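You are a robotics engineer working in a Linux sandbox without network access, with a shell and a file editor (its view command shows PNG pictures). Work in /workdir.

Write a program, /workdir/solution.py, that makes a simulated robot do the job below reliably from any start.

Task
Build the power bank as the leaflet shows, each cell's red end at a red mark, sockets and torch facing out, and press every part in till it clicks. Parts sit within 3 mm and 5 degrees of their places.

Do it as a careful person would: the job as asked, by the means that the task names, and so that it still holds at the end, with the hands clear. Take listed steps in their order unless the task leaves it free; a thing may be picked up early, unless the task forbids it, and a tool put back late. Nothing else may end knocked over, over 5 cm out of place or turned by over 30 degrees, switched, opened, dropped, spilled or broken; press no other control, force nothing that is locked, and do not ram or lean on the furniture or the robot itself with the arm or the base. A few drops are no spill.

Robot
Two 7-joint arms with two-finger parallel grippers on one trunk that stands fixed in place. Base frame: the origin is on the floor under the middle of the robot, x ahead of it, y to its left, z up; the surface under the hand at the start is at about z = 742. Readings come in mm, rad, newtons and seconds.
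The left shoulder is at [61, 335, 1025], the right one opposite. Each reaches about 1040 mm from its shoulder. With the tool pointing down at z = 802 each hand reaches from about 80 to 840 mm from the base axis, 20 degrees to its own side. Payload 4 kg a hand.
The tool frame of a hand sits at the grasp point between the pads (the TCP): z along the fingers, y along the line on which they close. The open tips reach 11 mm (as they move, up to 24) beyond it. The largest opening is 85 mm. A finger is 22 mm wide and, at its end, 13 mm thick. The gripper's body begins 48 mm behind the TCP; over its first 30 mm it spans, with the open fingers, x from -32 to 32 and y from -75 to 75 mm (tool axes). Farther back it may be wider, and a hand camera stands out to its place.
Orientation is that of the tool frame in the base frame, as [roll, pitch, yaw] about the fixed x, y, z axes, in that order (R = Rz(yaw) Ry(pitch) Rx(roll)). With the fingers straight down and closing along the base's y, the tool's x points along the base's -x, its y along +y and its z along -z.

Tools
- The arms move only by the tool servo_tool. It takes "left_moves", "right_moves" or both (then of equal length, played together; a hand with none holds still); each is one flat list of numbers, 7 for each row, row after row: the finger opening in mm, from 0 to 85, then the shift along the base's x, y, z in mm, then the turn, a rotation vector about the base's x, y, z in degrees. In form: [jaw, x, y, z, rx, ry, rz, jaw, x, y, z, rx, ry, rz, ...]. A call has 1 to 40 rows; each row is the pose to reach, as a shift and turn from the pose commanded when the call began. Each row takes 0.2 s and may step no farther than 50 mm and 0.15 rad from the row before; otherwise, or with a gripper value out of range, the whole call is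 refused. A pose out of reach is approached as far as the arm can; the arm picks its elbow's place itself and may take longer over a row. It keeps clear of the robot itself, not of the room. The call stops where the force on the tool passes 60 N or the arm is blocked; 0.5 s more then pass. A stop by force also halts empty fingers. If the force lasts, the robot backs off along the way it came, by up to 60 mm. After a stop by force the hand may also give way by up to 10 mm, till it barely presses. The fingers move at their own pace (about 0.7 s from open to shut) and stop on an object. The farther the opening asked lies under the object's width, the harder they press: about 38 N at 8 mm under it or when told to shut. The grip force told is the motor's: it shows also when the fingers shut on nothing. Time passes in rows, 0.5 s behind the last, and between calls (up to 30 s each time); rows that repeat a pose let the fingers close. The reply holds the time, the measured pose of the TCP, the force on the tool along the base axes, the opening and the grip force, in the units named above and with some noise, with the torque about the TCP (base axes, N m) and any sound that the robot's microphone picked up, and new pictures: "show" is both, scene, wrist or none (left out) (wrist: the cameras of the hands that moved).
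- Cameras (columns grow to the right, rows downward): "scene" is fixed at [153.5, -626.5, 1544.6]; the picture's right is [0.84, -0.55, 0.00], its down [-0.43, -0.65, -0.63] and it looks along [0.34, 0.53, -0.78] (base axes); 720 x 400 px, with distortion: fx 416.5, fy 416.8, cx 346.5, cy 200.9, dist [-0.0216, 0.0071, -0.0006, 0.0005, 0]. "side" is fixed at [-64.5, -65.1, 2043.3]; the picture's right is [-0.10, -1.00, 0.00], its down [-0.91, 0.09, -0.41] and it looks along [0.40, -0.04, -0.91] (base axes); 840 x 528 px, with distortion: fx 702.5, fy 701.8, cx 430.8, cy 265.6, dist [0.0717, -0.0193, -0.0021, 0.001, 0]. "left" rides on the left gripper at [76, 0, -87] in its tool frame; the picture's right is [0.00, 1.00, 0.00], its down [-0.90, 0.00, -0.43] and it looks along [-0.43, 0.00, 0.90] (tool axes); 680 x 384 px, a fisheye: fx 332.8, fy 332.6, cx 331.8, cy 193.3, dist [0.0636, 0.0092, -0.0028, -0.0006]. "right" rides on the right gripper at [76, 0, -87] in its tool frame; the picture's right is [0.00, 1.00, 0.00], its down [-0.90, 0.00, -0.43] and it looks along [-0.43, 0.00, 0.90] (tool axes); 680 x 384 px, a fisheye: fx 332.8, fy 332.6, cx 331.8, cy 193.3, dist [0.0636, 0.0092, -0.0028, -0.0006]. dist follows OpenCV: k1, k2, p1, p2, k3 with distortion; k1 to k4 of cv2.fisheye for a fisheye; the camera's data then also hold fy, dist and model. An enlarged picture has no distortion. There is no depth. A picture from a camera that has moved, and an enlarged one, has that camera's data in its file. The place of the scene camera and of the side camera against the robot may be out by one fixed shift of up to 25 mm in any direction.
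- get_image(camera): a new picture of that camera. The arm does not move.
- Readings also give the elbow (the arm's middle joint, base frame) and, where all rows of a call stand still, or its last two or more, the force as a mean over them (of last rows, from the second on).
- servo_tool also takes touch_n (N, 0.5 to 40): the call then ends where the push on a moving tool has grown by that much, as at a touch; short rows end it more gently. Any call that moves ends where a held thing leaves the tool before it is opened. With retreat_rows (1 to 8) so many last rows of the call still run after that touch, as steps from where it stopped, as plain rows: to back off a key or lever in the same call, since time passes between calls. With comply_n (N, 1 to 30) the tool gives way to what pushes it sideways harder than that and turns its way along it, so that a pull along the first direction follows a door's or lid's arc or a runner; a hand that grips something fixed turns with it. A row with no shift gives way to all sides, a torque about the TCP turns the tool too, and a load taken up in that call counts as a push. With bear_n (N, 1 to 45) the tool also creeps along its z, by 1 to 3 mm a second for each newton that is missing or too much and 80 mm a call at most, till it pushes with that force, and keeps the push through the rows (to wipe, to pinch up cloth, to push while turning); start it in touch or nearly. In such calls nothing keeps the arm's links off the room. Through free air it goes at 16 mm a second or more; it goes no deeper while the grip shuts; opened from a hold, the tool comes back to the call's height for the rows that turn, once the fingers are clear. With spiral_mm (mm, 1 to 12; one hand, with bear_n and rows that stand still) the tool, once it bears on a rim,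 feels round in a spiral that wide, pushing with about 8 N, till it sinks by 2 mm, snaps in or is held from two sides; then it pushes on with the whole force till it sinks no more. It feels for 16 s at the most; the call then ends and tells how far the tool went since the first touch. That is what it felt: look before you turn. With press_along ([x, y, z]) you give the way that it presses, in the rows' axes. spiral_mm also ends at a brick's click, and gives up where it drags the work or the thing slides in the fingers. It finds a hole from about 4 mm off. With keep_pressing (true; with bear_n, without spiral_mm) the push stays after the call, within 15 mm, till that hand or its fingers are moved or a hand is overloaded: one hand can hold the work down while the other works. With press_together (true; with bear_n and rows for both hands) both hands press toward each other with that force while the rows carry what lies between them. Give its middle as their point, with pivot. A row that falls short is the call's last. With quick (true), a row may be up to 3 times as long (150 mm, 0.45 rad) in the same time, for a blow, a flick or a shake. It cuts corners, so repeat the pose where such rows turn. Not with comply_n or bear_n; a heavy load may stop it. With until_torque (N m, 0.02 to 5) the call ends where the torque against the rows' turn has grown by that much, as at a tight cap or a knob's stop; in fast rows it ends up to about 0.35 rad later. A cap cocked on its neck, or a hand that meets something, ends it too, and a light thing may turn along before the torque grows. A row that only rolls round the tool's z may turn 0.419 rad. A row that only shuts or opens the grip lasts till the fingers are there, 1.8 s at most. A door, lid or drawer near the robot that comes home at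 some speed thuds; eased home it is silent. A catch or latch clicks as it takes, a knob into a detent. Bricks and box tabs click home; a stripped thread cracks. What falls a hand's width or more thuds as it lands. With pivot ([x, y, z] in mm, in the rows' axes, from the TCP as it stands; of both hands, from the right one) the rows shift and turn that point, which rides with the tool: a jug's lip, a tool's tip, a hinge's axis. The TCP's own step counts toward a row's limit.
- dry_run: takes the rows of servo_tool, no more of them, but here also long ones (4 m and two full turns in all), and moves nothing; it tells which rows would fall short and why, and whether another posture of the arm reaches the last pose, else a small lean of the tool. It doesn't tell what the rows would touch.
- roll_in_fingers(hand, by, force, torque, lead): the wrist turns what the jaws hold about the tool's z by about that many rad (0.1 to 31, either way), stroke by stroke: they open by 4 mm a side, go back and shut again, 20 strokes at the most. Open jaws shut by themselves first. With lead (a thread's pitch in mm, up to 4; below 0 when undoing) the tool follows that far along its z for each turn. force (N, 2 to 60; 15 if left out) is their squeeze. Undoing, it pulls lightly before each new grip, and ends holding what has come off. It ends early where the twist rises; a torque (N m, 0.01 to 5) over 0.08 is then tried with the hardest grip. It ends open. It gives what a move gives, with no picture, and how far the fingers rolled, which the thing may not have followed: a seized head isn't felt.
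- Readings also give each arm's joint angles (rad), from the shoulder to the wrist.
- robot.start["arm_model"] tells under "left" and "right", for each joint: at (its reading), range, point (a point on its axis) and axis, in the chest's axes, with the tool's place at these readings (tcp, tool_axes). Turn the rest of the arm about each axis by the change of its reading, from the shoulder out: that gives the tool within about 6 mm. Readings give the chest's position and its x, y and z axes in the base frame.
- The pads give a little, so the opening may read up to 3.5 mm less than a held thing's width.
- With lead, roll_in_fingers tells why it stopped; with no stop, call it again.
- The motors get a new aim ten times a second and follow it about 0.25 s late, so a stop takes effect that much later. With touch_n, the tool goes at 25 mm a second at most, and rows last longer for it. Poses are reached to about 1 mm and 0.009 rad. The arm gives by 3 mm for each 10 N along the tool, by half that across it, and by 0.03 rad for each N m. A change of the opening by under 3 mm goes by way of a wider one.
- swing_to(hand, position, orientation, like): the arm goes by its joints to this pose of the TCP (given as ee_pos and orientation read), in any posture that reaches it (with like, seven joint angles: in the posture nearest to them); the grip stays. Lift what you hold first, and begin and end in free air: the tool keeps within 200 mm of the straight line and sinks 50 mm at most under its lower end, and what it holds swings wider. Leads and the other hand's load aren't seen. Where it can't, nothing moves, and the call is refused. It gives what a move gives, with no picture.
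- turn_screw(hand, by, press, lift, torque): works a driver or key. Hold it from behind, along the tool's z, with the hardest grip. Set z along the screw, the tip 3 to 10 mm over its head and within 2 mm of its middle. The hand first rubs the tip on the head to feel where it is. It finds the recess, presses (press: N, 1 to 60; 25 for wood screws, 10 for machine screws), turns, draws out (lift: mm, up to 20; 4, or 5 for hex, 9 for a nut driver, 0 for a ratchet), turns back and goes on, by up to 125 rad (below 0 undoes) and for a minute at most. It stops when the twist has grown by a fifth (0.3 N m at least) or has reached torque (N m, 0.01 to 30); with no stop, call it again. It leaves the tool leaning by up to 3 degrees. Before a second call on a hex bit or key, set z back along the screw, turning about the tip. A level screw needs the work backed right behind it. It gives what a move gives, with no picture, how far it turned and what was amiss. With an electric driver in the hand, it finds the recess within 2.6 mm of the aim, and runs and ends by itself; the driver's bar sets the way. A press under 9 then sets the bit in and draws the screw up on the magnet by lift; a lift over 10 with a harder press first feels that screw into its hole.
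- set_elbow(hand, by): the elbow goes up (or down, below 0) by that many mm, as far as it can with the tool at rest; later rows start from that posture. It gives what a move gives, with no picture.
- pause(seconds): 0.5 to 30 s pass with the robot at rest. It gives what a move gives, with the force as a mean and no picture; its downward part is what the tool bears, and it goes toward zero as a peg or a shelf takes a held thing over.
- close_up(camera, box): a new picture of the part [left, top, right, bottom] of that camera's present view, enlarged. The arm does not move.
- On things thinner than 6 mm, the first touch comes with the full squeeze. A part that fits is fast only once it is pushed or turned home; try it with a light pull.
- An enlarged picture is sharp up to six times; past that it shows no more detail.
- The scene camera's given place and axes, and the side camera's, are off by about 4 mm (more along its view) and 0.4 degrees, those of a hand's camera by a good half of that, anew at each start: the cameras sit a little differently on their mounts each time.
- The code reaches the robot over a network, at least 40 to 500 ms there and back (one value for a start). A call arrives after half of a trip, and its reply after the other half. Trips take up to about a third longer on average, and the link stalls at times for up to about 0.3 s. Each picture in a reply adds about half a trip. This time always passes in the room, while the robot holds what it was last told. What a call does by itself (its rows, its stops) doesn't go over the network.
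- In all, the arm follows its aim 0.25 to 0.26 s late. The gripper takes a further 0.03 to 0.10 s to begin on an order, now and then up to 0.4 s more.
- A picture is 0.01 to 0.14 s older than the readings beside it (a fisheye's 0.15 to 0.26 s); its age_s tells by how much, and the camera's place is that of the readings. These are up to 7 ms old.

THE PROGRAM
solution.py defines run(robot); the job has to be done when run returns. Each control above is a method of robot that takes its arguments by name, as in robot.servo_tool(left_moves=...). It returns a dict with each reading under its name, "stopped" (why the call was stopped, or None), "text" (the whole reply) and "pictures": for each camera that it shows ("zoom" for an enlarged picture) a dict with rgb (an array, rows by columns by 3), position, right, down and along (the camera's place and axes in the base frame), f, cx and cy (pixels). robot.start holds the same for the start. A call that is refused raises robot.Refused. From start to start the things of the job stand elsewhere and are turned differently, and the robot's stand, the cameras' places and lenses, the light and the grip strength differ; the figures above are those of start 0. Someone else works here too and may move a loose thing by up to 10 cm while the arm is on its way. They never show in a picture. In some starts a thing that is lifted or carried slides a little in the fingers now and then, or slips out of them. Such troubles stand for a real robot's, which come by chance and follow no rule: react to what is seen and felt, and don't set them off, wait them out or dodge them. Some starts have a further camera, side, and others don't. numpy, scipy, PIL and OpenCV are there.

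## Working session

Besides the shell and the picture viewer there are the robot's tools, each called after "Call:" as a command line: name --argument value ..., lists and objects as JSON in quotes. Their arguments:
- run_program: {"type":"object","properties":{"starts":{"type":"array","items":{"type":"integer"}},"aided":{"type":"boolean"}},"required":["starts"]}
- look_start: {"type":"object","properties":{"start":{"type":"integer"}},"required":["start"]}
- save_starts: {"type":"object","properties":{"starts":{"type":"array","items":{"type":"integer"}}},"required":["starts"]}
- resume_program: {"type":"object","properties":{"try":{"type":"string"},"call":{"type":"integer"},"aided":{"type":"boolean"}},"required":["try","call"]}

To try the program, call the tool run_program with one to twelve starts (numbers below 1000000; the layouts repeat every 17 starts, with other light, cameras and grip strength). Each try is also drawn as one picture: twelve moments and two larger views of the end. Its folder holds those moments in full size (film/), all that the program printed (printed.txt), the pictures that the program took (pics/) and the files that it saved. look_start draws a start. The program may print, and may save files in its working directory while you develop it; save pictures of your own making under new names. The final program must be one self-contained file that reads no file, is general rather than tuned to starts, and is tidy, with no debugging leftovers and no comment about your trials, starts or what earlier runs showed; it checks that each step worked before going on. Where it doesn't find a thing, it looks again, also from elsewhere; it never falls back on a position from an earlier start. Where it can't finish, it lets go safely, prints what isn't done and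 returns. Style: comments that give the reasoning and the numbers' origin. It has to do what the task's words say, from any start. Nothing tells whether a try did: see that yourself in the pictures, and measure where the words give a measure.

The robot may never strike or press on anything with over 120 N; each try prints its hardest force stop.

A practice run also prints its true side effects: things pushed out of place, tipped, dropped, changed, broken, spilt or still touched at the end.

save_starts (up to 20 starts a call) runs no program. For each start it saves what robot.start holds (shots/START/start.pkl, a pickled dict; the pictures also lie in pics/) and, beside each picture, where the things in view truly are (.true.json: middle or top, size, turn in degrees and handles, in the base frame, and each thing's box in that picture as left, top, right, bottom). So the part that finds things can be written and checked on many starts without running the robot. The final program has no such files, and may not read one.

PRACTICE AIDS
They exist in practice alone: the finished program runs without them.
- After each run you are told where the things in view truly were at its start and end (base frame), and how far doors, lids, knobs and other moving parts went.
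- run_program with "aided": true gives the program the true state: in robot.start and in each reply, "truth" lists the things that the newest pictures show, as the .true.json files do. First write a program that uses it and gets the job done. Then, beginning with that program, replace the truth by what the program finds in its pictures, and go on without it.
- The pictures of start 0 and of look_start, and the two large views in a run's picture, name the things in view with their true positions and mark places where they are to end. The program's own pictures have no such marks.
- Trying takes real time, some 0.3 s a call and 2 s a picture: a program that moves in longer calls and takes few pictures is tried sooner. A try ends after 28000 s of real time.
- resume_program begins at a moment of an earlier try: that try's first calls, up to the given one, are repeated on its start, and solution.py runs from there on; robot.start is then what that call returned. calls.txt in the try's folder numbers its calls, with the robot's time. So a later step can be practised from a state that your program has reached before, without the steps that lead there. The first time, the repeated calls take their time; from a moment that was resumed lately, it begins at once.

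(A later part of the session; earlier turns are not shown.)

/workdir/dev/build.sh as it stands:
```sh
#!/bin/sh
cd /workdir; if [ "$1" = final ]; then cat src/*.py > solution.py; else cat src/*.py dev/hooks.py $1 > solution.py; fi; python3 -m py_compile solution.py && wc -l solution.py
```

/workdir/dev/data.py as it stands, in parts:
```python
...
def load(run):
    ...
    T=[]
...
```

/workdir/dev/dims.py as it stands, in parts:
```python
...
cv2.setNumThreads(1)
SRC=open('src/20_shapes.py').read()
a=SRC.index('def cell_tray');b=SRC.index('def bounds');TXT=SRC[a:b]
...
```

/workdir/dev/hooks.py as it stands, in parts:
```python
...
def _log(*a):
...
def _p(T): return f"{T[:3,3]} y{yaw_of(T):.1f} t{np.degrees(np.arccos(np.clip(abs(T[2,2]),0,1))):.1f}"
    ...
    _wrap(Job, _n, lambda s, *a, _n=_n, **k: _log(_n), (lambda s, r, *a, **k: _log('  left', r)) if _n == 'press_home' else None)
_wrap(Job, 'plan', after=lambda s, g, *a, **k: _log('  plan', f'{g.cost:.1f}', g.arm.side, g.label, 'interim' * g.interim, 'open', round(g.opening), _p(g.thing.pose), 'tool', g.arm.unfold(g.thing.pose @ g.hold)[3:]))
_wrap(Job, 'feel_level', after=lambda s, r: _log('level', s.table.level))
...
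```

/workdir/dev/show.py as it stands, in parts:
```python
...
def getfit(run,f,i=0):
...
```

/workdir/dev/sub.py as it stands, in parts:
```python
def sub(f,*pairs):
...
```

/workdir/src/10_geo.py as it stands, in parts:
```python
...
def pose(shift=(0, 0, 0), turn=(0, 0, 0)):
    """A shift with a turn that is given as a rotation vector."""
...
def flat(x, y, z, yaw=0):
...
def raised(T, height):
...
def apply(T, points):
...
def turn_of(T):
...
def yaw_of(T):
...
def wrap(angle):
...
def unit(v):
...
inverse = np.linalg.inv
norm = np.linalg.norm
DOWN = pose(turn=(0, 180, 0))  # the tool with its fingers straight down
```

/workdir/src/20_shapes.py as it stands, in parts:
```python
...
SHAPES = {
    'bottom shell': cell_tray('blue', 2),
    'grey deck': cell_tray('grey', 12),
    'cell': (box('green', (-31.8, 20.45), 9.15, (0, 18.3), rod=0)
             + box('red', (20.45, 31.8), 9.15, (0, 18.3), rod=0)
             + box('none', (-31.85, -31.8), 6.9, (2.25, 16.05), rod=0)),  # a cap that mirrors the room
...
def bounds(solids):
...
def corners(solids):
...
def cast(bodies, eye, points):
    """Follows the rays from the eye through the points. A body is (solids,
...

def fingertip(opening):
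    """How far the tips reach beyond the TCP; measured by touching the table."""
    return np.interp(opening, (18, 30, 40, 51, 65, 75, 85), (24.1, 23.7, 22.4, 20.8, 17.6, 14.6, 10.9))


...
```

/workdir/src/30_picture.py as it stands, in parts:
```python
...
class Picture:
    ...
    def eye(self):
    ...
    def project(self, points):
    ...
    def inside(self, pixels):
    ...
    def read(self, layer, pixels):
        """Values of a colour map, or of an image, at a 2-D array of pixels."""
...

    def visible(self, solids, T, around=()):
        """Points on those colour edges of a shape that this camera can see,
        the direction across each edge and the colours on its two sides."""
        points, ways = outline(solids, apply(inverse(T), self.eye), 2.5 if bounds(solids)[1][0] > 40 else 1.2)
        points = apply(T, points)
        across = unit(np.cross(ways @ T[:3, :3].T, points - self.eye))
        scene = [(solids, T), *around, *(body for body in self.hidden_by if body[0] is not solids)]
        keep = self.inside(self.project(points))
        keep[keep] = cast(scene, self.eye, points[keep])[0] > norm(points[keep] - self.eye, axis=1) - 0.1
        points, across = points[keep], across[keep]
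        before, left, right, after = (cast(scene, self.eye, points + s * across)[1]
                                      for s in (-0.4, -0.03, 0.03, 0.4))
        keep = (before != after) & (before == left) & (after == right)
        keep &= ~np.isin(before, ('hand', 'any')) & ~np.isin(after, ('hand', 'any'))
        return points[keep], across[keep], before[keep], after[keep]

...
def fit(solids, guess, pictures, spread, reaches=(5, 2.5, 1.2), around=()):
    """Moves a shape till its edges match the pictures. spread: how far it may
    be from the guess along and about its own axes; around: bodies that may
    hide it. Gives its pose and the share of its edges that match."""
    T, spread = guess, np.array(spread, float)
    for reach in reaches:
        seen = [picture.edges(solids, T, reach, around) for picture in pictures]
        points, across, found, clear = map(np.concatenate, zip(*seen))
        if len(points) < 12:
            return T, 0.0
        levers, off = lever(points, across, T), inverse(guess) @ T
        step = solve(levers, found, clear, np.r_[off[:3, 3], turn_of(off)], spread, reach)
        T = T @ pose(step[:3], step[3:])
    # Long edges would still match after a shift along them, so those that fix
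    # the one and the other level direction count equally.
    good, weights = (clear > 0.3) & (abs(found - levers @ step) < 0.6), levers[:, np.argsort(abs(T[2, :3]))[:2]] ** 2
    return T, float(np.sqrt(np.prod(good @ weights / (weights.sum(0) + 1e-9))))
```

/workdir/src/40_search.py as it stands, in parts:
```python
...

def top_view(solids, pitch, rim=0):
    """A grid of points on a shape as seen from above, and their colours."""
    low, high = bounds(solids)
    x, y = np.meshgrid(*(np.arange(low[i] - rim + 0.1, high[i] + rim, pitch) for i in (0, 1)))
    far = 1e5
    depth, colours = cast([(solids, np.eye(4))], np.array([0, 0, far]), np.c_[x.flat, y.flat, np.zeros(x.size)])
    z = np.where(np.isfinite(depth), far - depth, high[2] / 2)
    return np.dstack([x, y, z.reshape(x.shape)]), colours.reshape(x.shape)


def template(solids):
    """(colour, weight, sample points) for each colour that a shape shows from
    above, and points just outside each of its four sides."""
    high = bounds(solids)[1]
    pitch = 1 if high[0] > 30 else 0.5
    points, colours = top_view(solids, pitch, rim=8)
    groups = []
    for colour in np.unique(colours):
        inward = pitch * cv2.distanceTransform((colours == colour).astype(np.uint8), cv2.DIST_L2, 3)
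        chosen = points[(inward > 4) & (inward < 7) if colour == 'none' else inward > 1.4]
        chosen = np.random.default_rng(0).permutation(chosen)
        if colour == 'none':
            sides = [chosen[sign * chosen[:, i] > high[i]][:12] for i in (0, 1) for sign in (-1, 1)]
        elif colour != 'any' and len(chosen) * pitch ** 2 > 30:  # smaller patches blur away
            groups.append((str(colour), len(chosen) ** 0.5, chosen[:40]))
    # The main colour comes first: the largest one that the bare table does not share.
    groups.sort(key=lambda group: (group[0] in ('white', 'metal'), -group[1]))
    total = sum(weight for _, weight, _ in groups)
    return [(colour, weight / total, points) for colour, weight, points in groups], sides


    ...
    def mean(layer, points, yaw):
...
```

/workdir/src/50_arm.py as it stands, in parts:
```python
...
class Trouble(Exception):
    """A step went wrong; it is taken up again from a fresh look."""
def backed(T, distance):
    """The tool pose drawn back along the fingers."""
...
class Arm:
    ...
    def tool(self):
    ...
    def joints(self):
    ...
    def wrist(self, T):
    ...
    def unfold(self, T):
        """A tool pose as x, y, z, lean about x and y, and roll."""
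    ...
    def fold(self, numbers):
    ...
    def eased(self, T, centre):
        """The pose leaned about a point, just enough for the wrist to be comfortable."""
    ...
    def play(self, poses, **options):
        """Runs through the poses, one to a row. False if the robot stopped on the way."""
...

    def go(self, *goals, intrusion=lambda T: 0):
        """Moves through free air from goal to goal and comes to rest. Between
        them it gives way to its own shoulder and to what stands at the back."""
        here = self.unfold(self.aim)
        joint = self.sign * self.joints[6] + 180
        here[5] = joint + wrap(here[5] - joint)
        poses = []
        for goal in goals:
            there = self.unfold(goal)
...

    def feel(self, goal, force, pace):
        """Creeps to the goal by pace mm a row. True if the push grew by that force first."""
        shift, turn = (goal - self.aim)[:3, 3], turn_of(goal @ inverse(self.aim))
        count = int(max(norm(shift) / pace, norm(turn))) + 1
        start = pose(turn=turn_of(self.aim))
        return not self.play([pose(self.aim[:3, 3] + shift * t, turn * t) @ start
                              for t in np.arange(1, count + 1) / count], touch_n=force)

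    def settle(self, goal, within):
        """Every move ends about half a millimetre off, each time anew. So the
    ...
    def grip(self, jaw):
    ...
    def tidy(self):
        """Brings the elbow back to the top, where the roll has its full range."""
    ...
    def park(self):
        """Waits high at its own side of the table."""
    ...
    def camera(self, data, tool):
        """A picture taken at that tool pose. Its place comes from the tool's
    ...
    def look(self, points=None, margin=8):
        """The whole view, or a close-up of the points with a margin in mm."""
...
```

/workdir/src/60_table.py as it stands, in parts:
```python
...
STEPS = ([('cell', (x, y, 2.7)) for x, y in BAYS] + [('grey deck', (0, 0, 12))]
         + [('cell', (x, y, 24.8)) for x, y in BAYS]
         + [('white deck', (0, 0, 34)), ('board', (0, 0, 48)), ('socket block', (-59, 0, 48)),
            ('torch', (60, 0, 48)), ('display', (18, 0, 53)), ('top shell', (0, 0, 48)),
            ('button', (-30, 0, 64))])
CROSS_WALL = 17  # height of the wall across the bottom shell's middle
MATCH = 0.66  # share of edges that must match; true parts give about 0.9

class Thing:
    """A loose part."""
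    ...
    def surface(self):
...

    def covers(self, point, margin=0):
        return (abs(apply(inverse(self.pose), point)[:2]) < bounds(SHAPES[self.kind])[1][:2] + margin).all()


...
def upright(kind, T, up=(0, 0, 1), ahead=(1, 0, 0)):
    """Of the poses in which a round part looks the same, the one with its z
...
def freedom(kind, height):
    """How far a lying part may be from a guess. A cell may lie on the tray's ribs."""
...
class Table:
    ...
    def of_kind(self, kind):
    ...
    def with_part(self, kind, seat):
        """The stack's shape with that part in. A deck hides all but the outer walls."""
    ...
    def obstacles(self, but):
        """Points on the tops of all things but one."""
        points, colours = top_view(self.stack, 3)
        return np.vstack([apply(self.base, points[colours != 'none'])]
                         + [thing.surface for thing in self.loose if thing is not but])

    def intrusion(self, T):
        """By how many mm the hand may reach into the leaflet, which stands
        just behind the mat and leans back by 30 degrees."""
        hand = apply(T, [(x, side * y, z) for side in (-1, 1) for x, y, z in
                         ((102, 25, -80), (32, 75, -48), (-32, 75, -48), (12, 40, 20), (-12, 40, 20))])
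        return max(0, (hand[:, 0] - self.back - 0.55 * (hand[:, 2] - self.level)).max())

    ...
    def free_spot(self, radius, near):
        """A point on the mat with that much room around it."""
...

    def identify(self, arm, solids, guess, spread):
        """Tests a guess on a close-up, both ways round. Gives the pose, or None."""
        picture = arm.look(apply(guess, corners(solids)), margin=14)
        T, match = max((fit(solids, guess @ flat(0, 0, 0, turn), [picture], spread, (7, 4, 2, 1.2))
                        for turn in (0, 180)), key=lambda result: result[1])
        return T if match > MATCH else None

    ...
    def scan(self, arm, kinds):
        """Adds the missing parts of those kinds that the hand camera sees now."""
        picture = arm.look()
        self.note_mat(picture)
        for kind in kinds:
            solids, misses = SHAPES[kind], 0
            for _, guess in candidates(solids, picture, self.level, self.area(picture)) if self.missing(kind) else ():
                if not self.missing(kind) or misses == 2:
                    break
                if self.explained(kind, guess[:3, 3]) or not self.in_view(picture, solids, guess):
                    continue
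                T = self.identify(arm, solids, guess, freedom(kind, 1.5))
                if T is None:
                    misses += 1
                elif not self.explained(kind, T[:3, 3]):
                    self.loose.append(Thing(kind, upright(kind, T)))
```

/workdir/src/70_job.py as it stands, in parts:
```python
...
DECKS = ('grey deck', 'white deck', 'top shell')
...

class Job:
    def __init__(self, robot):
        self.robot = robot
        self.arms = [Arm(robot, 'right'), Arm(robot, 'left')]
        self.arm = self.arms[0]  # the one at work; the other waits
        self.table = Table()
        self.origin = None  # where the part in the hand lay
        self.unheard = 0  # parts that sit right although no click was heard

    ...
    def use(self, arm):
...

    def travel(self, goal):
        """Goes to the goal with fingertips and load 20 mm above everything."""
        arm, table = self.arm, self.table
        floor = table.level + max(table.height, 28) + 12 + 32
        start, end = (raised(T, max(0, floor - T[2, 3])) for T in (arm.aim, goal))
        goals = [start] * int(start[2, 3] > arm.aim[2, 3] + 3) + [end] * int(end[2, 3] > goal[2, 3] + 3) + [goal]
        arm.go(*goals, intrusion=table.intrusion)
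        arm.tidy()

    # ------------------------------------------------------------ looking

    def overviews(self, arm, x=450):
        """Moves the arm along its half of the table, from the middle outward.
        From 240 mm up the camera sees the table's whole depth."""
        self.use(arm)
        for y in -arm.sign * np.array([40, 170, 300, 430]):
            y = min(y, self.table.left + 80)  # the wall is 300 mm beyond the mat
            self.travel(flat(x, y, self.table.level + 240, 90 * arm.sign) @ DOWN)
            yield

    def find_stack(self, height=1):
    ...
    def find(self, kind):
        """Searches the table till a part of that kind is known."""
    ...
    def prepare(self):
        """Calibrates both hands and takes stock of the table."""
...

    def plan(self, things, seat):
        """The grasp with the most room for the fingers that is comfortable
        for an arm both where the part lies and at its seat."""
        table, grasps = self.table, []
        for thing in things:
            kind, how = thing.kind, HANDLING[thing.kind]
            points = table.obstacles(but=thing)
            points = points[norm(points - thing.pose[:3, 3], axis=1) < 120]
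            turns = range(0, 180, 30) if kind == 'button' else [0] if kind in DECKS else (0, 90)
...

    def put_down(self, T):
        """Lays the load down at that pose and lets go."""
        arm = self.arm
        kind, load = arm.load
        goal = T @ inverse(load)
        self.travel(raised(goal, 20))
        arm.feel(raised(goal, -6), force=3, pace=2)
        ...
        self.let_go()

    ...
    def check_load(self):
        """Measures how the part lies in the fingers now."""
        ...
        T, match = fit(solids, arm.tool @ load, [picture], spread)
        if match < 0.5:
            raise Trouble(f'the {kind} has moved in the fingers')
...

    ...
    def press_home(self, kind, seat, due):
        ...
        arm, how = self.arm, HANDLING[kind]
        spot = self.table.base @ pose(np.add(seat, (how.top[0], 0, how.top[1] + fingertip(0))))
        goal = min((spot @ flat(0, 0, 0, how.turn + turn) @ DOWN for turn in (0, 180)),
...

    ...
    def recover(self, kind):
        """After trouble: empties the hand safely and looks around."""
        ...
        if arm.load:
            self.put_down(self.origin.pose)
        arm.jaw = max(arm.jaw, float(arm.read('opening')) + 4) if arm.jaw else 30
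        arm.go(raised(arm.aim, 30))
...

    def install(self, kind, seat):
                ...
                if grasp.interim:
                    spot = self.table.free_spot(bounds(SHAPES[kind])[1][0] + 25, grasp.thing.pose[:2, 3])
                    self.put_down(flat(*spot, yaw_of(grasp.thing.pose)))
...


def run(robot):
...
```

View /workdir/tmp/a.png

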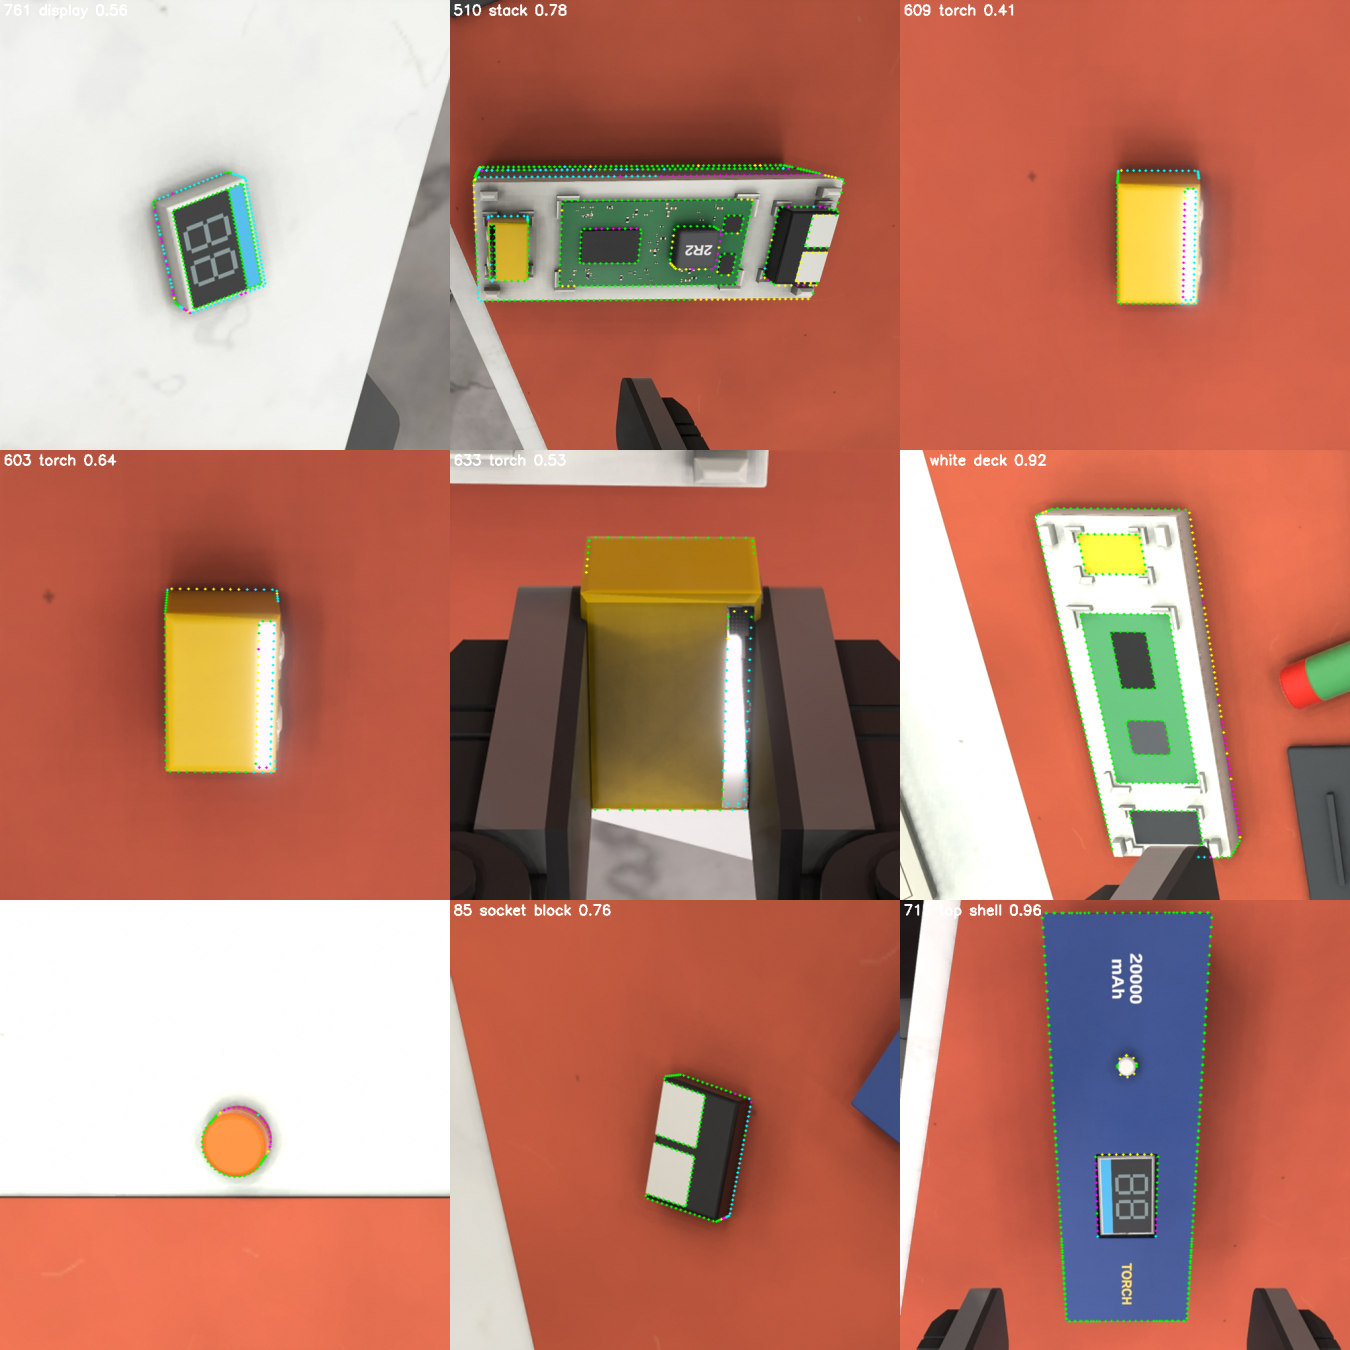

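```bash
cd /workdir; cat > dev/eval2.py <<'E'
import sys;sys.path[:0]=['/workdir/dev']
from show import *
from multiprocessing import Pool
def region(p,solids,T,around=()):
    pitch=1.5 if bounds(solids)[1][0]>40 else .5
    points,colours=top_view(solids,pitch);logs=[];w=[]
    for colour in set(colours.flat)-{'none','any'}:
        inner=cv2.erode((colours==colour).astype(np.uint8),np.ones((3,3)),borderValue=0)>0
        P=apply(T,np.random.default_rng(0).permutation(points[inner])[:80])
        if not len(P): continue
        scene=[(solids,T),*around,*(b for b in p.hidden_by if b[0] is not solids)]
        P=P[p.inside(p.project(P))&(cast(scene,p.eye,P)[0]>norm(P-p.eye,axis=1)-.5)]
        if len(P)>=10: logs.append(np.log(.03+.97*p.read(str(colour),p.project(P)[None]).mean()));w.append(inner.sum()**.25)
    return float(np.exp(np.average(logs,weights=w))) if w else 0
def job(run):
    log,F=pickle.load(open(run+'/log.pkl','rb'));rng=np.random.default_rng(0);out=[]
    for f in F:
        if len(f['pics'])>1: continue
        d,place,hid,g=f['pics'][0];name=f['name'];sp=tuple(f['spread'])
        cat='seat' if f['around'] else ('held' if name not in('stack','bottom shell') else 'load') if len(hid)>1 else 'free'
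        if d['call']<36 or name=='bottom shell': continue
        pr=.08 if name=='cell' or name=='stack' else .3 if name in DECKS or cat=='free' else 1
        if rng.random()>(pr if not .5<f['m']<.8 else min(1,3*pr)): continue
        s=SHAPES.get(name,f['solids']);p=getfit(run,f)
        tr=[t for c in range(max(d['call']-6,0),d['call']+4) if c<len(log) for t in log[c][2].get('truth') or [] if KIND.get(t['name'])==('bottom shell' if name=='stack' else name)]
        mid=np.mean(bounds(s),0)*(0,0,1)
        def ok(T):
            if name=='button': return norm((T-f['T'])[:2,3])<2 and f['m']>.55
            return any(norm((apply(T,mid)-t['centre'])[:2])<7 and abs(wrap(yaw_of(T)-t['yaw']))<6 for t in tr)
        for k,G in enumerate((f['guess'],f['T']@pose((13,0,0)),f['T']@pose((0,9,0)))):
            if k and (not ok(f['T']) or rng.random()>.3): continue
            T,m=fit(s,G,[p],sp,(7,4,2,1.2) if cat=='free' else (5,2.5,1.2),around=f['around'])
            if k and norm((T-f['T'])[:2,3])<3: continue
            out.append((cat,name,ok(T) and not k,m,region(p,s,T,f['around']),run[-12:],d['call'],k))
    return out
if __name__=='__main__':
    R=sum(Pool(2).map(job,sorted(sum([glob.glob('/workdir/runs/'+a) for a in sys.argv[1:]],[]))),[]);pickle.dump(R,open('tmp/ev.pkl','wb'))
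    for key in sorted({r[:2] for r in R}):
        g=sorted([r for r in R if r[:2]==key and r[2]],key=lambda r:r[3]*r[4]);b=sorted([r for r in R if r[:2]==key and not r[2]],key=lambda r:-r[3]*r[4])
        sh=lambda r:f"{r[3]*100:.0f}/{r[4]*100:.0f}({r[5][-3:]}:{r[6]}{'+'*r[7]})"
        print(*key,len(g),*map(sh,g[:3]),f"med {np.median([r[4] for r in g]):.2f}",'| F',len(b),*map(sh,b[:3]))
E
time python3 dev/eval2.py '01[67]*'
```

```text
free board 9 89/92(127:417) 89/93(121:456) 90/93(rt0:481) med 0.93 | F 42 56/80(121:61) 53/82(120:74) 54/81(105:81)
free button 13 73/100(121:75) 73/100(121:75) 97/95(124:67) med 0.99 | F 2 10/5(105:689++) 5/7(105:715++)
free cell 13 72/89(131:420) 71/100(120:141) 73/99(132:159) med 0.99 | F 33 87/93(rt0:65) 66/24(rt0:65) 64/24(129:56)
free display 20 57/100(130:761) 58/100(130:582) 59/100(130:685) med 1.00 | F 25 37/47(130:656+) 34/50(130:554+) 36/48(130:524+)
free grey deck 2 100/94(rt0:311) 100/98(126:285) med 0.96 | F 43 49/92(rt0:45) 42/72(rt0:311++) 62/27(128:41)
free socket block 13 69/99(120:85) 79/90(121:538) 76/99(130:55) med 0.98 | F 46 41/83(105:121++) 39/76(105:553++) 37/75(105:59)
free stack 18 69/99(132:184) 78/98(124:164) 81/100(121:177) med 0.98 | F 9 52/72(132:184+) 25/72(rt0:336++) 22/50(124:418++)
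free top shell 7 88/98(132:58) 98/99(128:695) 99/98(131:57) med 0.99 | F 7 75/85(120:90) 70/85(127:71) 69/85(132:58)
free torch 5 65/92(128:603) 74/85(128:624) 99/78(123:60) med 0.92 | F 12 65/27(128:618) 64/28(rt0:84) 62/28(120:65)
free white deck 18 72/99(128:43) 83/98(131:40) 85/99(130:43) med 0.98 | F 11 24/77(124:51+) 23/78(105:43+) 21/77(123:46+)
held board 10 73/69(126:471) 77/72(129:454) 80/74(124:442) med 0.80 | F 5 23/47(124:442+) 22/44(129:454+) 17/51(105:540++)
held button 7 60/33(105:701) 70/35(105:723) 70/61(128:730) med 0.79 | F 4 14/71(128:730++) 8/31(105:701+) 6/15(125:630+)
held cell 11 69/88(127:200) 72/90(127:303) 75/94(132:172) med 0.95 | F 3 14/51(127:200++) 9/36(132:172+) 2/66(131:438++)
held display 14 69/100(rt0:661) 69/100(rt0:754) 71/100(rt0:614) med 0.99 | F 7 3/55(124:529+) 0/57(rt0:614+) 0/55(rt0:683+)
held grey deck 1 100/96(105:292) med 0.96 | F 0
held socket block 8 88/75(130:454) 98/88(128:579) 100/92(129:487) med 0.96 | F 4 45/51(130:454++) 42/53(125:475++) 38/50(128:579++)
held top shell 1 84/94(105:672) med 0.94 | F 0
held torch 8 53/57(128:633) 76/77(125:512) 76/78(124:498) med 0.85 | F 6 40/62(129:529++) 21/70(124:498++) 0/3(105:599+)
held white deck 4 94/95(rt0:465) 97/94(125:405) 98/95(130:396) med 0.95 | F 2 9/51(131:465++) 3/52(rt0:465++)
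load stack 21 60/99(124:177) 70/96(129:174) 70/97(131:169) med 0.98 | F 16 42/89(120:176++) 40/90(125:167++) 38/75(121:190++)
seat board 9 92/92(126:482) 92/93(124:450) 93/92(rt0:511) med 0.93 | F 5 37/53(125:458+) 36/54(130:437+) 35/53(124:450+)
seat button 6 100/93(129:645) 100/96(105:737) 100/97(128:746) med 0.98 | F 0
seat cell 7 91/99(124:389) 94/100(126:332) 94/100(126:278) med 1.00 | F 0
seat display 6 82/100(126:591) 83/100(105:652) 83/100(129:577) med 1.00 | F 1 43/67(125:579+)
seat grey deck 1 99/97(105:300) med 0.97 | F 0
seat socket block 8 74/98(130:477) 74/99(129:511) 78/99(rt0:545) med 0.99 | F 1 24/14(129:511+)
seat top shell 2 94/99(125:611) 96/99(126:619) med 0.99 | F 0
seat torch 8 56/98(130:510) 65/100(rt0:578) 68/97(105:614) med 0.98 | F 3 28/67(124:513++) 24/62(128:655++) 8/7(128:655+)
seat white deck 2 90/98(131:476) 95/98(rt0:477) med 0.98 | F 0
real	3m22.767s
user	6m1.225s
sys	0m7.917s
```

```bash
cd /workdir; python3 - <<'E'
import sys;sys.path[:0]=['dev']
from sub import *
# ---- pictures: surface colours count too
sub('src/20_shapes.py',("""def fingertip(opening):""",'''def top_view(solids, pitch, rim=0):
    """A grid of points on a shape as seen from above, and their colours."""
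    low, high = bounds(solids)
    x, y = np.meshgrid(*(np.arange(low[i] - rim + 0.1, high[i] + rim, pitch) for i in (0, 1)))
    far = 1e5
    depth, colours = cast([(solids, np.eye(4))], np.array([0, 0, far]), np.c_[x.flat, y.flat, np.zeros(x.size)])
    z = np.where(np.isfinite(depth), far - depth, high[2] / 2)
    return np.dstack([x, y, z.reshape(x.shape)]), colours.reshape(x.shape)


def fingertip(opening):'''))
between('src/40_search.py','def top_view','def template','')
sub('src/30_picture.py',
("""    def visible(self, solids, T, around=()):""",'''    def scene(self, solids, T, around):
        return [(solids, T), *around, *(body for body in self.hidden_by if body[0] is not solids)]

    def unhidden(self, scene, points):
        free = cast(scene, self.eye, points)[0] > norm(points - self.eye, axis=1) - 0.1
        return free & self.inside(self.project(points))

    def likeness(self, solids, T, around=()):
        """0..1: how well the colours on top of a shape agree with the picture.
        Small patches count nearly as much as large ones: they tell the ends apart."""
        points, colours = top_view(solids, 1.5 if bounds(solids)[1][0] > 40 else 0.5)
        shares, weights = [0.03], [1e-6]
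        for colour in set(colours.flat) - {'none', 'any'}:
            patch = points[cv2.erode((colours == colour).astype(np.uint8), np.ones((3, 3)), borderValue=0) > 0]
            some = apply(T, np.random.default_rng(0).permutation(patch)[:80])
            some = some[self.unhidden(self.scene(solids, T, around), some)]
            if len(some) >= 10:
                shares.append(0.03 + 0.97 * self.read(str(colour), self.project(some)[None]).mean())
                weights.append(len(patch) ** 0.25)
        return float(np.exp(np.average(np.log(shares), weights=weights)))

    def visible(self, solids, T, around=()):'''),
("""        scene = [(solids, T), *around, *(body for body in self.hidden_by if body[0] is not solids)]
        keep = self.inside(self.project(points))
        keep[keep] = cast(scene, self.eye, points[keep])[0] > norm(points[keep] - self.eye, axis=1) - 0.1
""","""        scene = self.scene(solids, T, around)
        keep = self.unhidden(scene, points)
"""),
("""    hide it. Gives its pose and the share of its edges that match.\"\"\"""","""    hide it. Gives its pose and how well edges and colours match, 0..1.\"\"\""""),
("""    return T, float(np.sqrt(np.prod(good @ weights / (weights.sum(0) + 1e-9))))""",
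"""    return T, float(np.sqrt(np.prod(good @ weights / (weights.sum(0) + 1e-9)))) * pictures[0].likeness(solids, T, around)"""))
# ---- arm
between('src/50_arm.py','    def go(self','    def feel(','''    def go(self, *goals, intrusion=lambda T: 0, too_low=lambda T: 0):
        """Moves through free air from goal to goal and comes to rest. Between them it
        gives way to its own shoulder, to what stands at the back and to what is below."""
        here = self.unfold(self.aim)
        joint = self.sign * self.joints[6] + 180
        here[5] = joint + wrap(here[5] - joint)
        poses = []
        for goal in goals:
            there = self.unfold(goal)
            if abs(wrap(there[5] - here[5])) < 12:  # not a full turn for a small correction
                there[5] = here[5] + wrap(there[5] - here[5])
            allowed = {f: max(0, f(self.fold(here)), f(goal)) for f in (self.cramped, intrusion, too_low)}

            def between(t):
                numbers = here + (there - here) * (1 - np.cos(np.pi * t)) / 2
                for f in (intrusion, self.cramped, self.cramped, self.cramped, too_low):
                    T = self.fold(numbers)
                    way = (-1, 0, 0) if f is intrusion else (0, 0, 1) if f is too_low else self.wrist(T) * (1, 1, 0)
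                    numbers[:3] += unit(np.array(way)) * max(0, f(T) - allowed[f])
                return self.fold(numbers)

            # The robot allows 50 mm and 8.6 degrees a row. A load goes slowly,
            # so that it does not fly or roll far if it is lost.
            count, pace = 2, 20 if self.load else 40
            while True:
                line = [between(i / count) for i in range(count + 1)]
                over = max(max(norm((b - a)[:3, 3]) / pace, norm(turn_of(b @ inverse(a))) / 8)
                           for a, b in zip(line, line[1:]))
                if over <= 1:
                    break
                count = int(count * over) + 1
            poses, here = poses + line[1:], there
        if not self.play(poses + poses[-1:] * 2):
            raise Trouble(f'the {self.side} arm was stopped on its way')
        if norm((self.tool - self.aim)[:3, 3]) > 10 or norm(turn_of(self.tool @ inverse(self.aim))) > 3:
            self.aim = self.tool
            raise Trouble(f'the {self.side} arm did not reach its goal')

''')
# ---- table
sub('src/60_table.py',("MATCH = 0.66  # share of edges that must match; true parts give about 0.9","MATCH = 0.42  # a part in its place matches by about 0.9, one that is 10 mm off by under 0.4"),
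("""        points, colours = top_view(self.stack, 3)
        return np.vstack([apply(self.base, points[colours != 'none'])]
""","""        points, colours = top_view(self.stack, 3)
        tops = points[colours != 'none']
        walls = tops[(abs(tops[:, 0]) > 70) | (abs(tops[:, 1]) > 22)]
        return np.vstack([apply(self.base, np.vstack([tops, *(walls * (1, 1, k / 6) for k in range(1, 6))]))]
"""),
('''    def intrusion(self, T):''','''    def skyline(self, points):
        """The height above which those points are clear of everything: of loose
        things, of which the grey deck is the highest, and of a ramp up to the stack."""
        outside = np.maximum(abs(apply(inverse(self.base), points)[:, :2]) - (74, 26), 0)
        return self.level + np.maximum(28, self.height - 0.7 * np.maximum(norm(outside, axis=1) - 25, 0))

    def intrusion(self, T):'''))
between('src/70_job.py','# tips:','class Job','''# at:     x of the spot where it is gripped and pressed; the board's is its coil.
# half:   half the size of what is gripped, along x and y.
# tips:   how high the fingertips come on its side. They pass a cell's equator
#         and stay above the white deck's 3 mm brackets.
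# top:    height of the spot on which shut fingers press it home.
# turn:   0 if the fingers close along the part's y, 90 if along its x.
# forces: tried one after the other till it clicks, in N.
Handling = collections.namedtuple('Handling', 'at half tips top turn forces')
HANDLING = {
    'cell': Handling(0, (32.5, 9.15), 5, 18.3, 0, (9, 15, 22)),
    'grey deck': Handling(0, (74, 25.5), 8, 27, 0, (9, 15, 22)),
    'white deck': Handling(0, (73.5, 25.4), 4, 14, 0, (9, 15, 22)),
    'board': Handling(-16, (7.8, 7.8), 3.5, 11, 0, (7, 11, 16)),
    'socket block': Handling(0, (8.9, 14.9), 4.5, 11, 90, (4, 7, 11)),
    'torch': Handling(0, (8, 11.9), 4.5, 12, 90, (4, 7, 11)),
    'display': Handling(0, (15.9, 10.4), 3, 10, 0, (4, 7, 11)),
    'top shell': Handling(-10, (74, 25.5), 5, 16, 0, (9, 15, 22)),
    'button': Handling(0, (7.25, 7.25), 2.5, 8, 0, (11, 16, 22)),
}
DECKS = ('grey deck', 'white deck', 'top shell')

# How a part is gripped. turn: of the closing line, from the part's y. shift: along
# the pads. gap: to each open finger. lean: about the closing line. roll: about a
# cell's axis. skew: a turn of the open hand, which the part follows as it closes.
# interim: it only gets the part out of a tight spot; it is put down and gripped anew.
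Grasp = collections.namedtuple('Grasp', 'effort turn shift gap lean roll skew interim')


@functools.cache
def grasps_of(kind):
    """All ways to grip a part, the plainest first."""
    how, grasps = HANDLING[kind], []
    for turn in range(0, 360, 30 if kind == 'button' else 180 if kind in DECKS else 90):
        length = how.half[1 if turn % 180 else 0]
        shifts = np.linspace(-1, 1, 7 if length > 30 else 5) * min(0.75 * length, 36)
        rolls = (0, -8, 8, -15, 15) if kind == 'cell' and not turn % 180 else (0,)
        skews = (0, -15, 15, -30, 30) if kind in ('board', 'socket block', 'torch', 'display') else (0,)
        for shift, gap, lean, roll, skew in itertools.product(
                shifts, (6, 3), (0, -5, 5, -10, 10, -16, 16, -25, 25, -35, 35), rolls, skews):
            interim = (turn % 180 != how.turn and kind != 'button') or abs(lean) > 16 or abs(shift) > 0.5 * length
            effort = (6 * abs(shift) / length + 0.4 * (6 - gap) + 0.3 * np.hypot(lean, roll)
                      + 0.6 * abs(skew) + 15 * interim)
            grasps.append(Grasp(effort, turn, shift, gap, lean, roll, skew, interim))
    return sorted(grasps)


def width_of(kind, turn):
    """The part's extent along a closing line."""
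    across = abs(np.sin(np.radians(turn))), abs(np.cos(np.radians(turn)))
    return 2 * (HANDLING[kind].half[0] if kind == 'button' else np.dot(across, HANDLING[kind].half))


def opening_for(kind, grasp):
    return min(width_of(kind, grasp.turn + grasp.skew) + 2 * grasp.gap, 85)


def holding(kind, grasp):
    """The tool's pose in the part's frame."""
    how = HANDLING[kind]
    tips = how.tips + 9 * abs(np.sin(np.radians(grasp.lean)))  # a leaning pad dips a corner
    hold = flat(how.at, 0, tips, grasp.turn + grasp.skew) @ DOWN @ pose((grasp.shift, 0, 0), (0, grasp.lean, 0))
    axis = (0, 0, how.top / 2)
    return pose(axis, (grasp.roll, 0, 0)) @ inverse(pose(axis)) @ backed(hold, fingertip(width_of(kind, grasp.turn)))


def overlap(tool, opening, points):
    """How deep the points reach into the room that the hand needs on its way
    in, with 2 mm to spare: for pads, three links, body and camera."""
    x, y, z = apply(inverse(tool), points).T
    tip, jaw = fingertip(opening - 8), opening / 2
    return 2 + max(np.minimum(np.minimum(long - abs(x - middle), wide - abs(y)), end - z).max(initial=-2)
                   for middle, long, wide, end in ((0, 11, jaw + 13, tip), (0, 15, jaw + 19, tip - 14),
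                                                   (0, 20, jaw + 27, tip - 34), (0, 20, 70, -36),
                                                   (0, 32, 75, -48), (67, 35, 25, -72)))


''')
between('src/70_job.py','    def travel(','    # -----','''    def travel(self, goal):
        """Goes to the goal over everything. The empty hand keeps 35 mm of
        room; a load only 9 mm, as it should not fall far if it is lost."""
        arm, table = self.arm, self.table
        lowest = np.array([(x, y * (arm.jaw / 2 + 13), 24) for x in (-11, 11) for y in (-1, 1)])
        if arm.load:
            ends = corners(SHAPES[arm.load[0]])
            lowest = np.vstack([lowest, apply(arm.load[1], np.vstack([ends, ends * (0, 1, 1)]))])

        def too_low(T):
            points = apply(T, lowest)
            floor = table.level + 28 if table.base is None else table.skyline(points)
            return max(0, (floor + (9 if arm.load else 35) - points[:, 2]).max())

        start, end = (raised(T, too_low(T)) for T in (arm.aim, goal))
        goals = [start] * int(too_low(arm.aim) > 3) + [end] * int(too_low(goal) > 3) + [goal]
        arm.go(*goals, intrusion=table.intrusion, too_low=too_low)
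        arm.tidy()

''')
between('src/70_job.py','    def plan(','    def put_down','''    def plan(self, things, arms, seat):
        """The plainest grasp that has room for the hand and is comfortable for an arm,
        both where the part lies and at its seat. Gives thing, arm and grasp."""
        table, least, best = self.table, np.inf, None
        for thing in things:
            kind, points = thing.kind, table.obstacles(but=thing)
            points = points[norm(points - thing.pose[:3, 3], axis=1) < 70 + 1.5 * points[:, 2] - 1.5 * table.level]
            for grasp in grasps_of(kind):
                if grasp.effort >= least:
                    break
                pick = thing.pose @ holding(kind, grasp)
                place = table.base @ pose(seat) @ holding(kind, grasp._replace(roll=0, skew=0))
                cost = grasp.effort + 0.2 * table.intrusion(pick) + sum(
                    4 * (grasp.turn - turn) % 720 == 0 and 5 + 4 * (grasp.turn == turn) + 3 * (grasp.shift == shift)
                    for turn, shift in thing.failed)
                depth = overlap(pick, opening_for(kind, grasp), points) if cost < least else 0
                cost += 2 * depth + 15 * max(0, depth - 1.5)
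                for arm in arms if cost < least else ():
                    strain = arm.strain(pick) + 0.2 * arm.strain(backed(pick, 70)) + 2 * (arm is not self.arm)
                    strain += 0 if grasp.interim or kind == 'button' else arm.strain(place)
                    if cost + strain < least:
                        least, best = cost + strain, (thing, arm, grasp)
        return best

    def pick(self, kind, seat):
        """Takes up a part of that kind. Gives the grasp."""
        table = self.table
        if not table.of_kind(kind):
            self.find(kind)
        thing, arm, grasp = self.plan(table.of_kind(kind), self.arms, seat)
        self.use(arm)

        # The first look is from right above, and takes in the neighbours too.
        arm.jaw = max(opening_for(kind, grasp), 60)
        view = thing.pose @ holding(kind, grasp._replace(lean=0, roll=0))
        view = min((backed(view, 90) @ pose((-back, 0, 0)) for back in (50, 25, 0)), key=arm.strain)
        self.travel(arm.eased(view, thing.pose[:3, 3]))
        first = arm.look(thing.surface, margin=25)
        for other in [other for other in table.loose if other.near(thing)]:
            if not table.measure(other, [first]) and other is thing:
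                table.loose.remove(thing)
                raise Trouble(f'the {kind} is not where it was')
        thing, arm, grasp = self.plan([thing], [arm], seat)
        thing.failed.append((grasp.turn, grasp.shift))
        hold, width = holding(kind, grasp), width_of(kind, grasp.turn)
        arm.jaw = opening_for(kind, grasp)
        self.travel(backed(thing.pose @ hold, 75))
        if arm.feel(backed(thing.pose @ hold, 28), force=5, pace=5):
            raise Trouble(f'the hand met something above the {kind}')
        arm.settle(arm.aim, within=1.2)
        if not table.measure(thing, [arm.look(thing.surface), first]):
            table.loose.remove(thing)
            raise Trouble(f'the {kind} is not where it was')

        goal = thing.pose @ hold
        arm.settle(backed(goal, 28), within=1)
        arm.feel(goal, force=4, pace=3)
        if apply(inverse(goal), arm.tool[:3, 3])[2] < -2.5:
            raise Trouble(f'the fingers met something beside the {kind}')
        arm.grip(0)
        table.loose.remove(thing)
        if not -3 < arm.read('opening') - width < 1.5:
            arm.grip(opening_for(kind, grasp))
            raise Trouble(f'the fingers did not close on the {kind}')

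        # The pads centre and square the part; the rest is as it lay.
        shift = apply(inverse(arm.tool), thing.pose[:3, 3]) - inverse(hold)[:3, 3]
        load = upright(kind, pose(shift * (1, 0, 1)) @ inverse(holding(kind, grasp._replace(skew=0))), (0, 0, -1))
        arm.load, arm.width, self.origin = (kind, load), float(arm.read('opening')), thing
        arm.go(backed(arm.aim, 12 + 2 * abs(grasp.lean)))
        return grasp

''')
sub('src/70_job.py',("""                cost = grasp.effort + 0.2 * table.intrusion(pick) + sum(
                    4 * (grasp.turn - turn) % 720 == 0 and 5 + 4 * (grasp.turn == turn) + 3 * (grasp.shift == shift)
                    for turn, shift in thing.failed)
""","""                cost = grasp.effort + 0.2 * table.intrusion(pick)
                cost += sum(5 + 3 * (grasp.turn == turn) + 3 * (abs(grasp.shift) == abs(shift))
                            for turn, shift in thing.failed if (grasp.turn - turn) % 180 == 0)
"""),
("np.add(seat, (how.top[0], 0, how.top[1] + fingertip(0)))","np.add(seat, (how.at, 0, how.top + fingertip(0)))"),
("max(arm.jaw, float(arm.read('opening')) + 4) if arm.jaw else 30","arm.jaw or 30"),
("grasp.thing.pose","self.origin.pose"),("if match < 0.5:","if match < 0.15:"))
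sub('src/60_table.py',('''    def covers(self''','''    def near(self, other):
        """Whether it may be in the way of fingers at the other."""
        return norm(self.surface[::7, None] - other.surface[::7], axis=-1).min() < 25

    def covers(self'''),
('''    def identify(self''','''    def measure(self, thing, pictures):
        """Fits a thing's pose to the pictures. False if the first does not show it there."""
        solids = SHAPES[thing.kind]
        T, match = fit(solids, thing.pose, pictures[:1], freedom(thing.kind, 1))
        if match < MATCH:
            return False
        if len(pictures) > 1:
            T = fit(solids, T, pictures, freedom(thing.kind, 1), (2.5, 1.2))[0]
        thing.pose = self.resting(thing.kind, T, pictures[0].eye)
        return True

    def resting(self, kind, T, eye):
        """The pose moved along the line of sight, if need be, out of the
        table, whose bare top is 2 mm under the mat's."""
        T = upright(kind, T)
        sight = eye - T[:3, 3]
        return pose(sight / sight[2] * max(0, self.level - 2.5 - T[2, 3])) @ T

    def identify(self'''),
("Thing(kind, upright(kind, T))","Thing(kind, self.resting(kind, T, picture.eye))"))
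sub('dev/hooks.py',("""_log('  plan', f'{g.cost:.1f}', g.arm.side, g.label, 'interim' * g.interim, 'open', round(g.opening), _p(g.thing.pose), 'tool', g.arm.unfold(g.thing.pose @ g.hold)[3:]))""",
"""_log('  plan', g[1].side, np.array(g[2], float).round(1), _p(g[0].pose), 'ov', round(overlap(g[0].pose @ holding(g[0].kind, g[2]), opening_for(g[0].kind, g[2]), s.table.obstacles(g[0])), 1), 'tool', g[1].unfold(g[0].pose @ holding(g[0].kind, g[2]))[3:].round()))"""))
E
cat > dev/exp_slip.py <<'E'


def _run(robot):
    job = Job(robot); job.prepare(); table = job.table; rng = np.random.default_rng(1); n = 0
    for kind in ['board', 'socket block', 'torch', 'display', 'button'] * 4 + ['white deck', 'cell']:
        if not table.of_kind(kind): continue
        _log('=====', kind, '(', n); n += 1
        try:
            job.pick(kind, (0, 0, 20))
            o = job.origin.pose
            spots = [table.free_spot(bounds(SHAPES[kind])[1][0] + 25, (rng.uniform(330, 560), rng.uniform(-330, 60))) for _ in range(6)]
            spot = min(spots, key=lambda s: abs(norm(s[:2] - o[:2, 3]) - 200))
            T = min((flat(*spot, yaw_of(o) + a) for a in (-70, -40, 40, 70)), key=lambda T: job.arm.strain(T @ inverse(job.arm.load[1])))
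            job.travel(raised(T @ inverse(job.arm.load[1]), 40)); job.check_load()
            job.arm.settle(job.arm.aim, 0.3)
            job.put_down(T)
        except Trouble as t:
            print(kind, t)
            try: job.recover(kind)
            except Trouble as t: print('rec', t)
            print('  found' if table.of_kind(kind) else '  LOST', [(t['tilt'], t['centre']) for t in _S.get('truth', []) if kind.split()[0] in t['name'] and (kind == 'white deck' or 'deck' not in t['name'])][:1])
    job.arm.park()
E
dev/build.sh dev/exp_slip.py; cat > dev/tplan.py <<'E'
import sys;sys.path[:0]=['/workdir/dev']
from lib import *
import time,types
start=pickle.load(open('/workdir/shots/0/start.pkl','rb'))
job=Job(types.SimpleNamespace(start=start));t=job.table;t.base=flat(353,-66,742,93);t.back=680
for k,s in STEPS[:11]: t.stack=t.with_part(k,s);t.built.append((k,s))
for kind,T in (('socket block',flat(404,-75,742,17)),('socket block',flat(395,-75,742,45)),('socket block',flat(388,-75,742,3)),('torch',flat(391,-75,742,93)),('button',flat(386,-75,742,0)),('cell',flat(388,-75,742,93)),('cell',flat(412,-75,742,3)),('board',flat(397,-75,742,93)),('board',flat(500,-175,742,93)),('top shell',flat(405,-75,742,93))):
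    t.loose=[Thing(kind,T)];t0=time.time();th,arm,g=job.plan(t.loose,job.arms,(-59,0,48))
    print(kind,arm.side,np.array(g,float),'ov',round(overlap(T@holding(kind,g),opening_for(kind,g),t.obstacles(th)),1),f'{time.time()-t0:.1f}s',len(grasps_of(kind)))
E
python3 dev/tplan.py
```

```text
1429 solution.py
socket block right [ 19.2 180.    0.    3.  -10.    0.    0.    1. ] ov 0.2 0.4s 2200
socket block right [ 40.2   90.    11.18   3.   -35.     0.    15.     1.  ] ov 0.0 2.3s 2200
socket block right [ 22.5  180.     6.68   6.   -10.     0.     0.     1.  ] ov 0.0 0.7s 2200
torch right [  5.25  90.     4.46   6.   -10.     0.     0.     0.  ] ov 0.0 0.1s 2200
button right [ 27.   180.     5.44   6.   -25.     0.     0.     1.  ] ov 0.0 1.5s 1320
cell right [ 22.05  90.     3.43   6.   -16.     0.     0.     1.  ] ov 0.0 1.0s 1760
cell right [  0. 180.   0.   6.   0.   0.   0.   0.] ov 0.0 0.0s 1760
board right [ 18.  90.   0.   6. -10.   0.   0.   1.] ov 0.0 0.4s 2200
board right [0. 0. 0. 6. 0. 0. 0. 0.] ov 0.0 0.0s 2200
top shell right [  0.97 180.   -12.     6.     0.     0.     0.     0.  ] ov 15.8 0.5s 308
```

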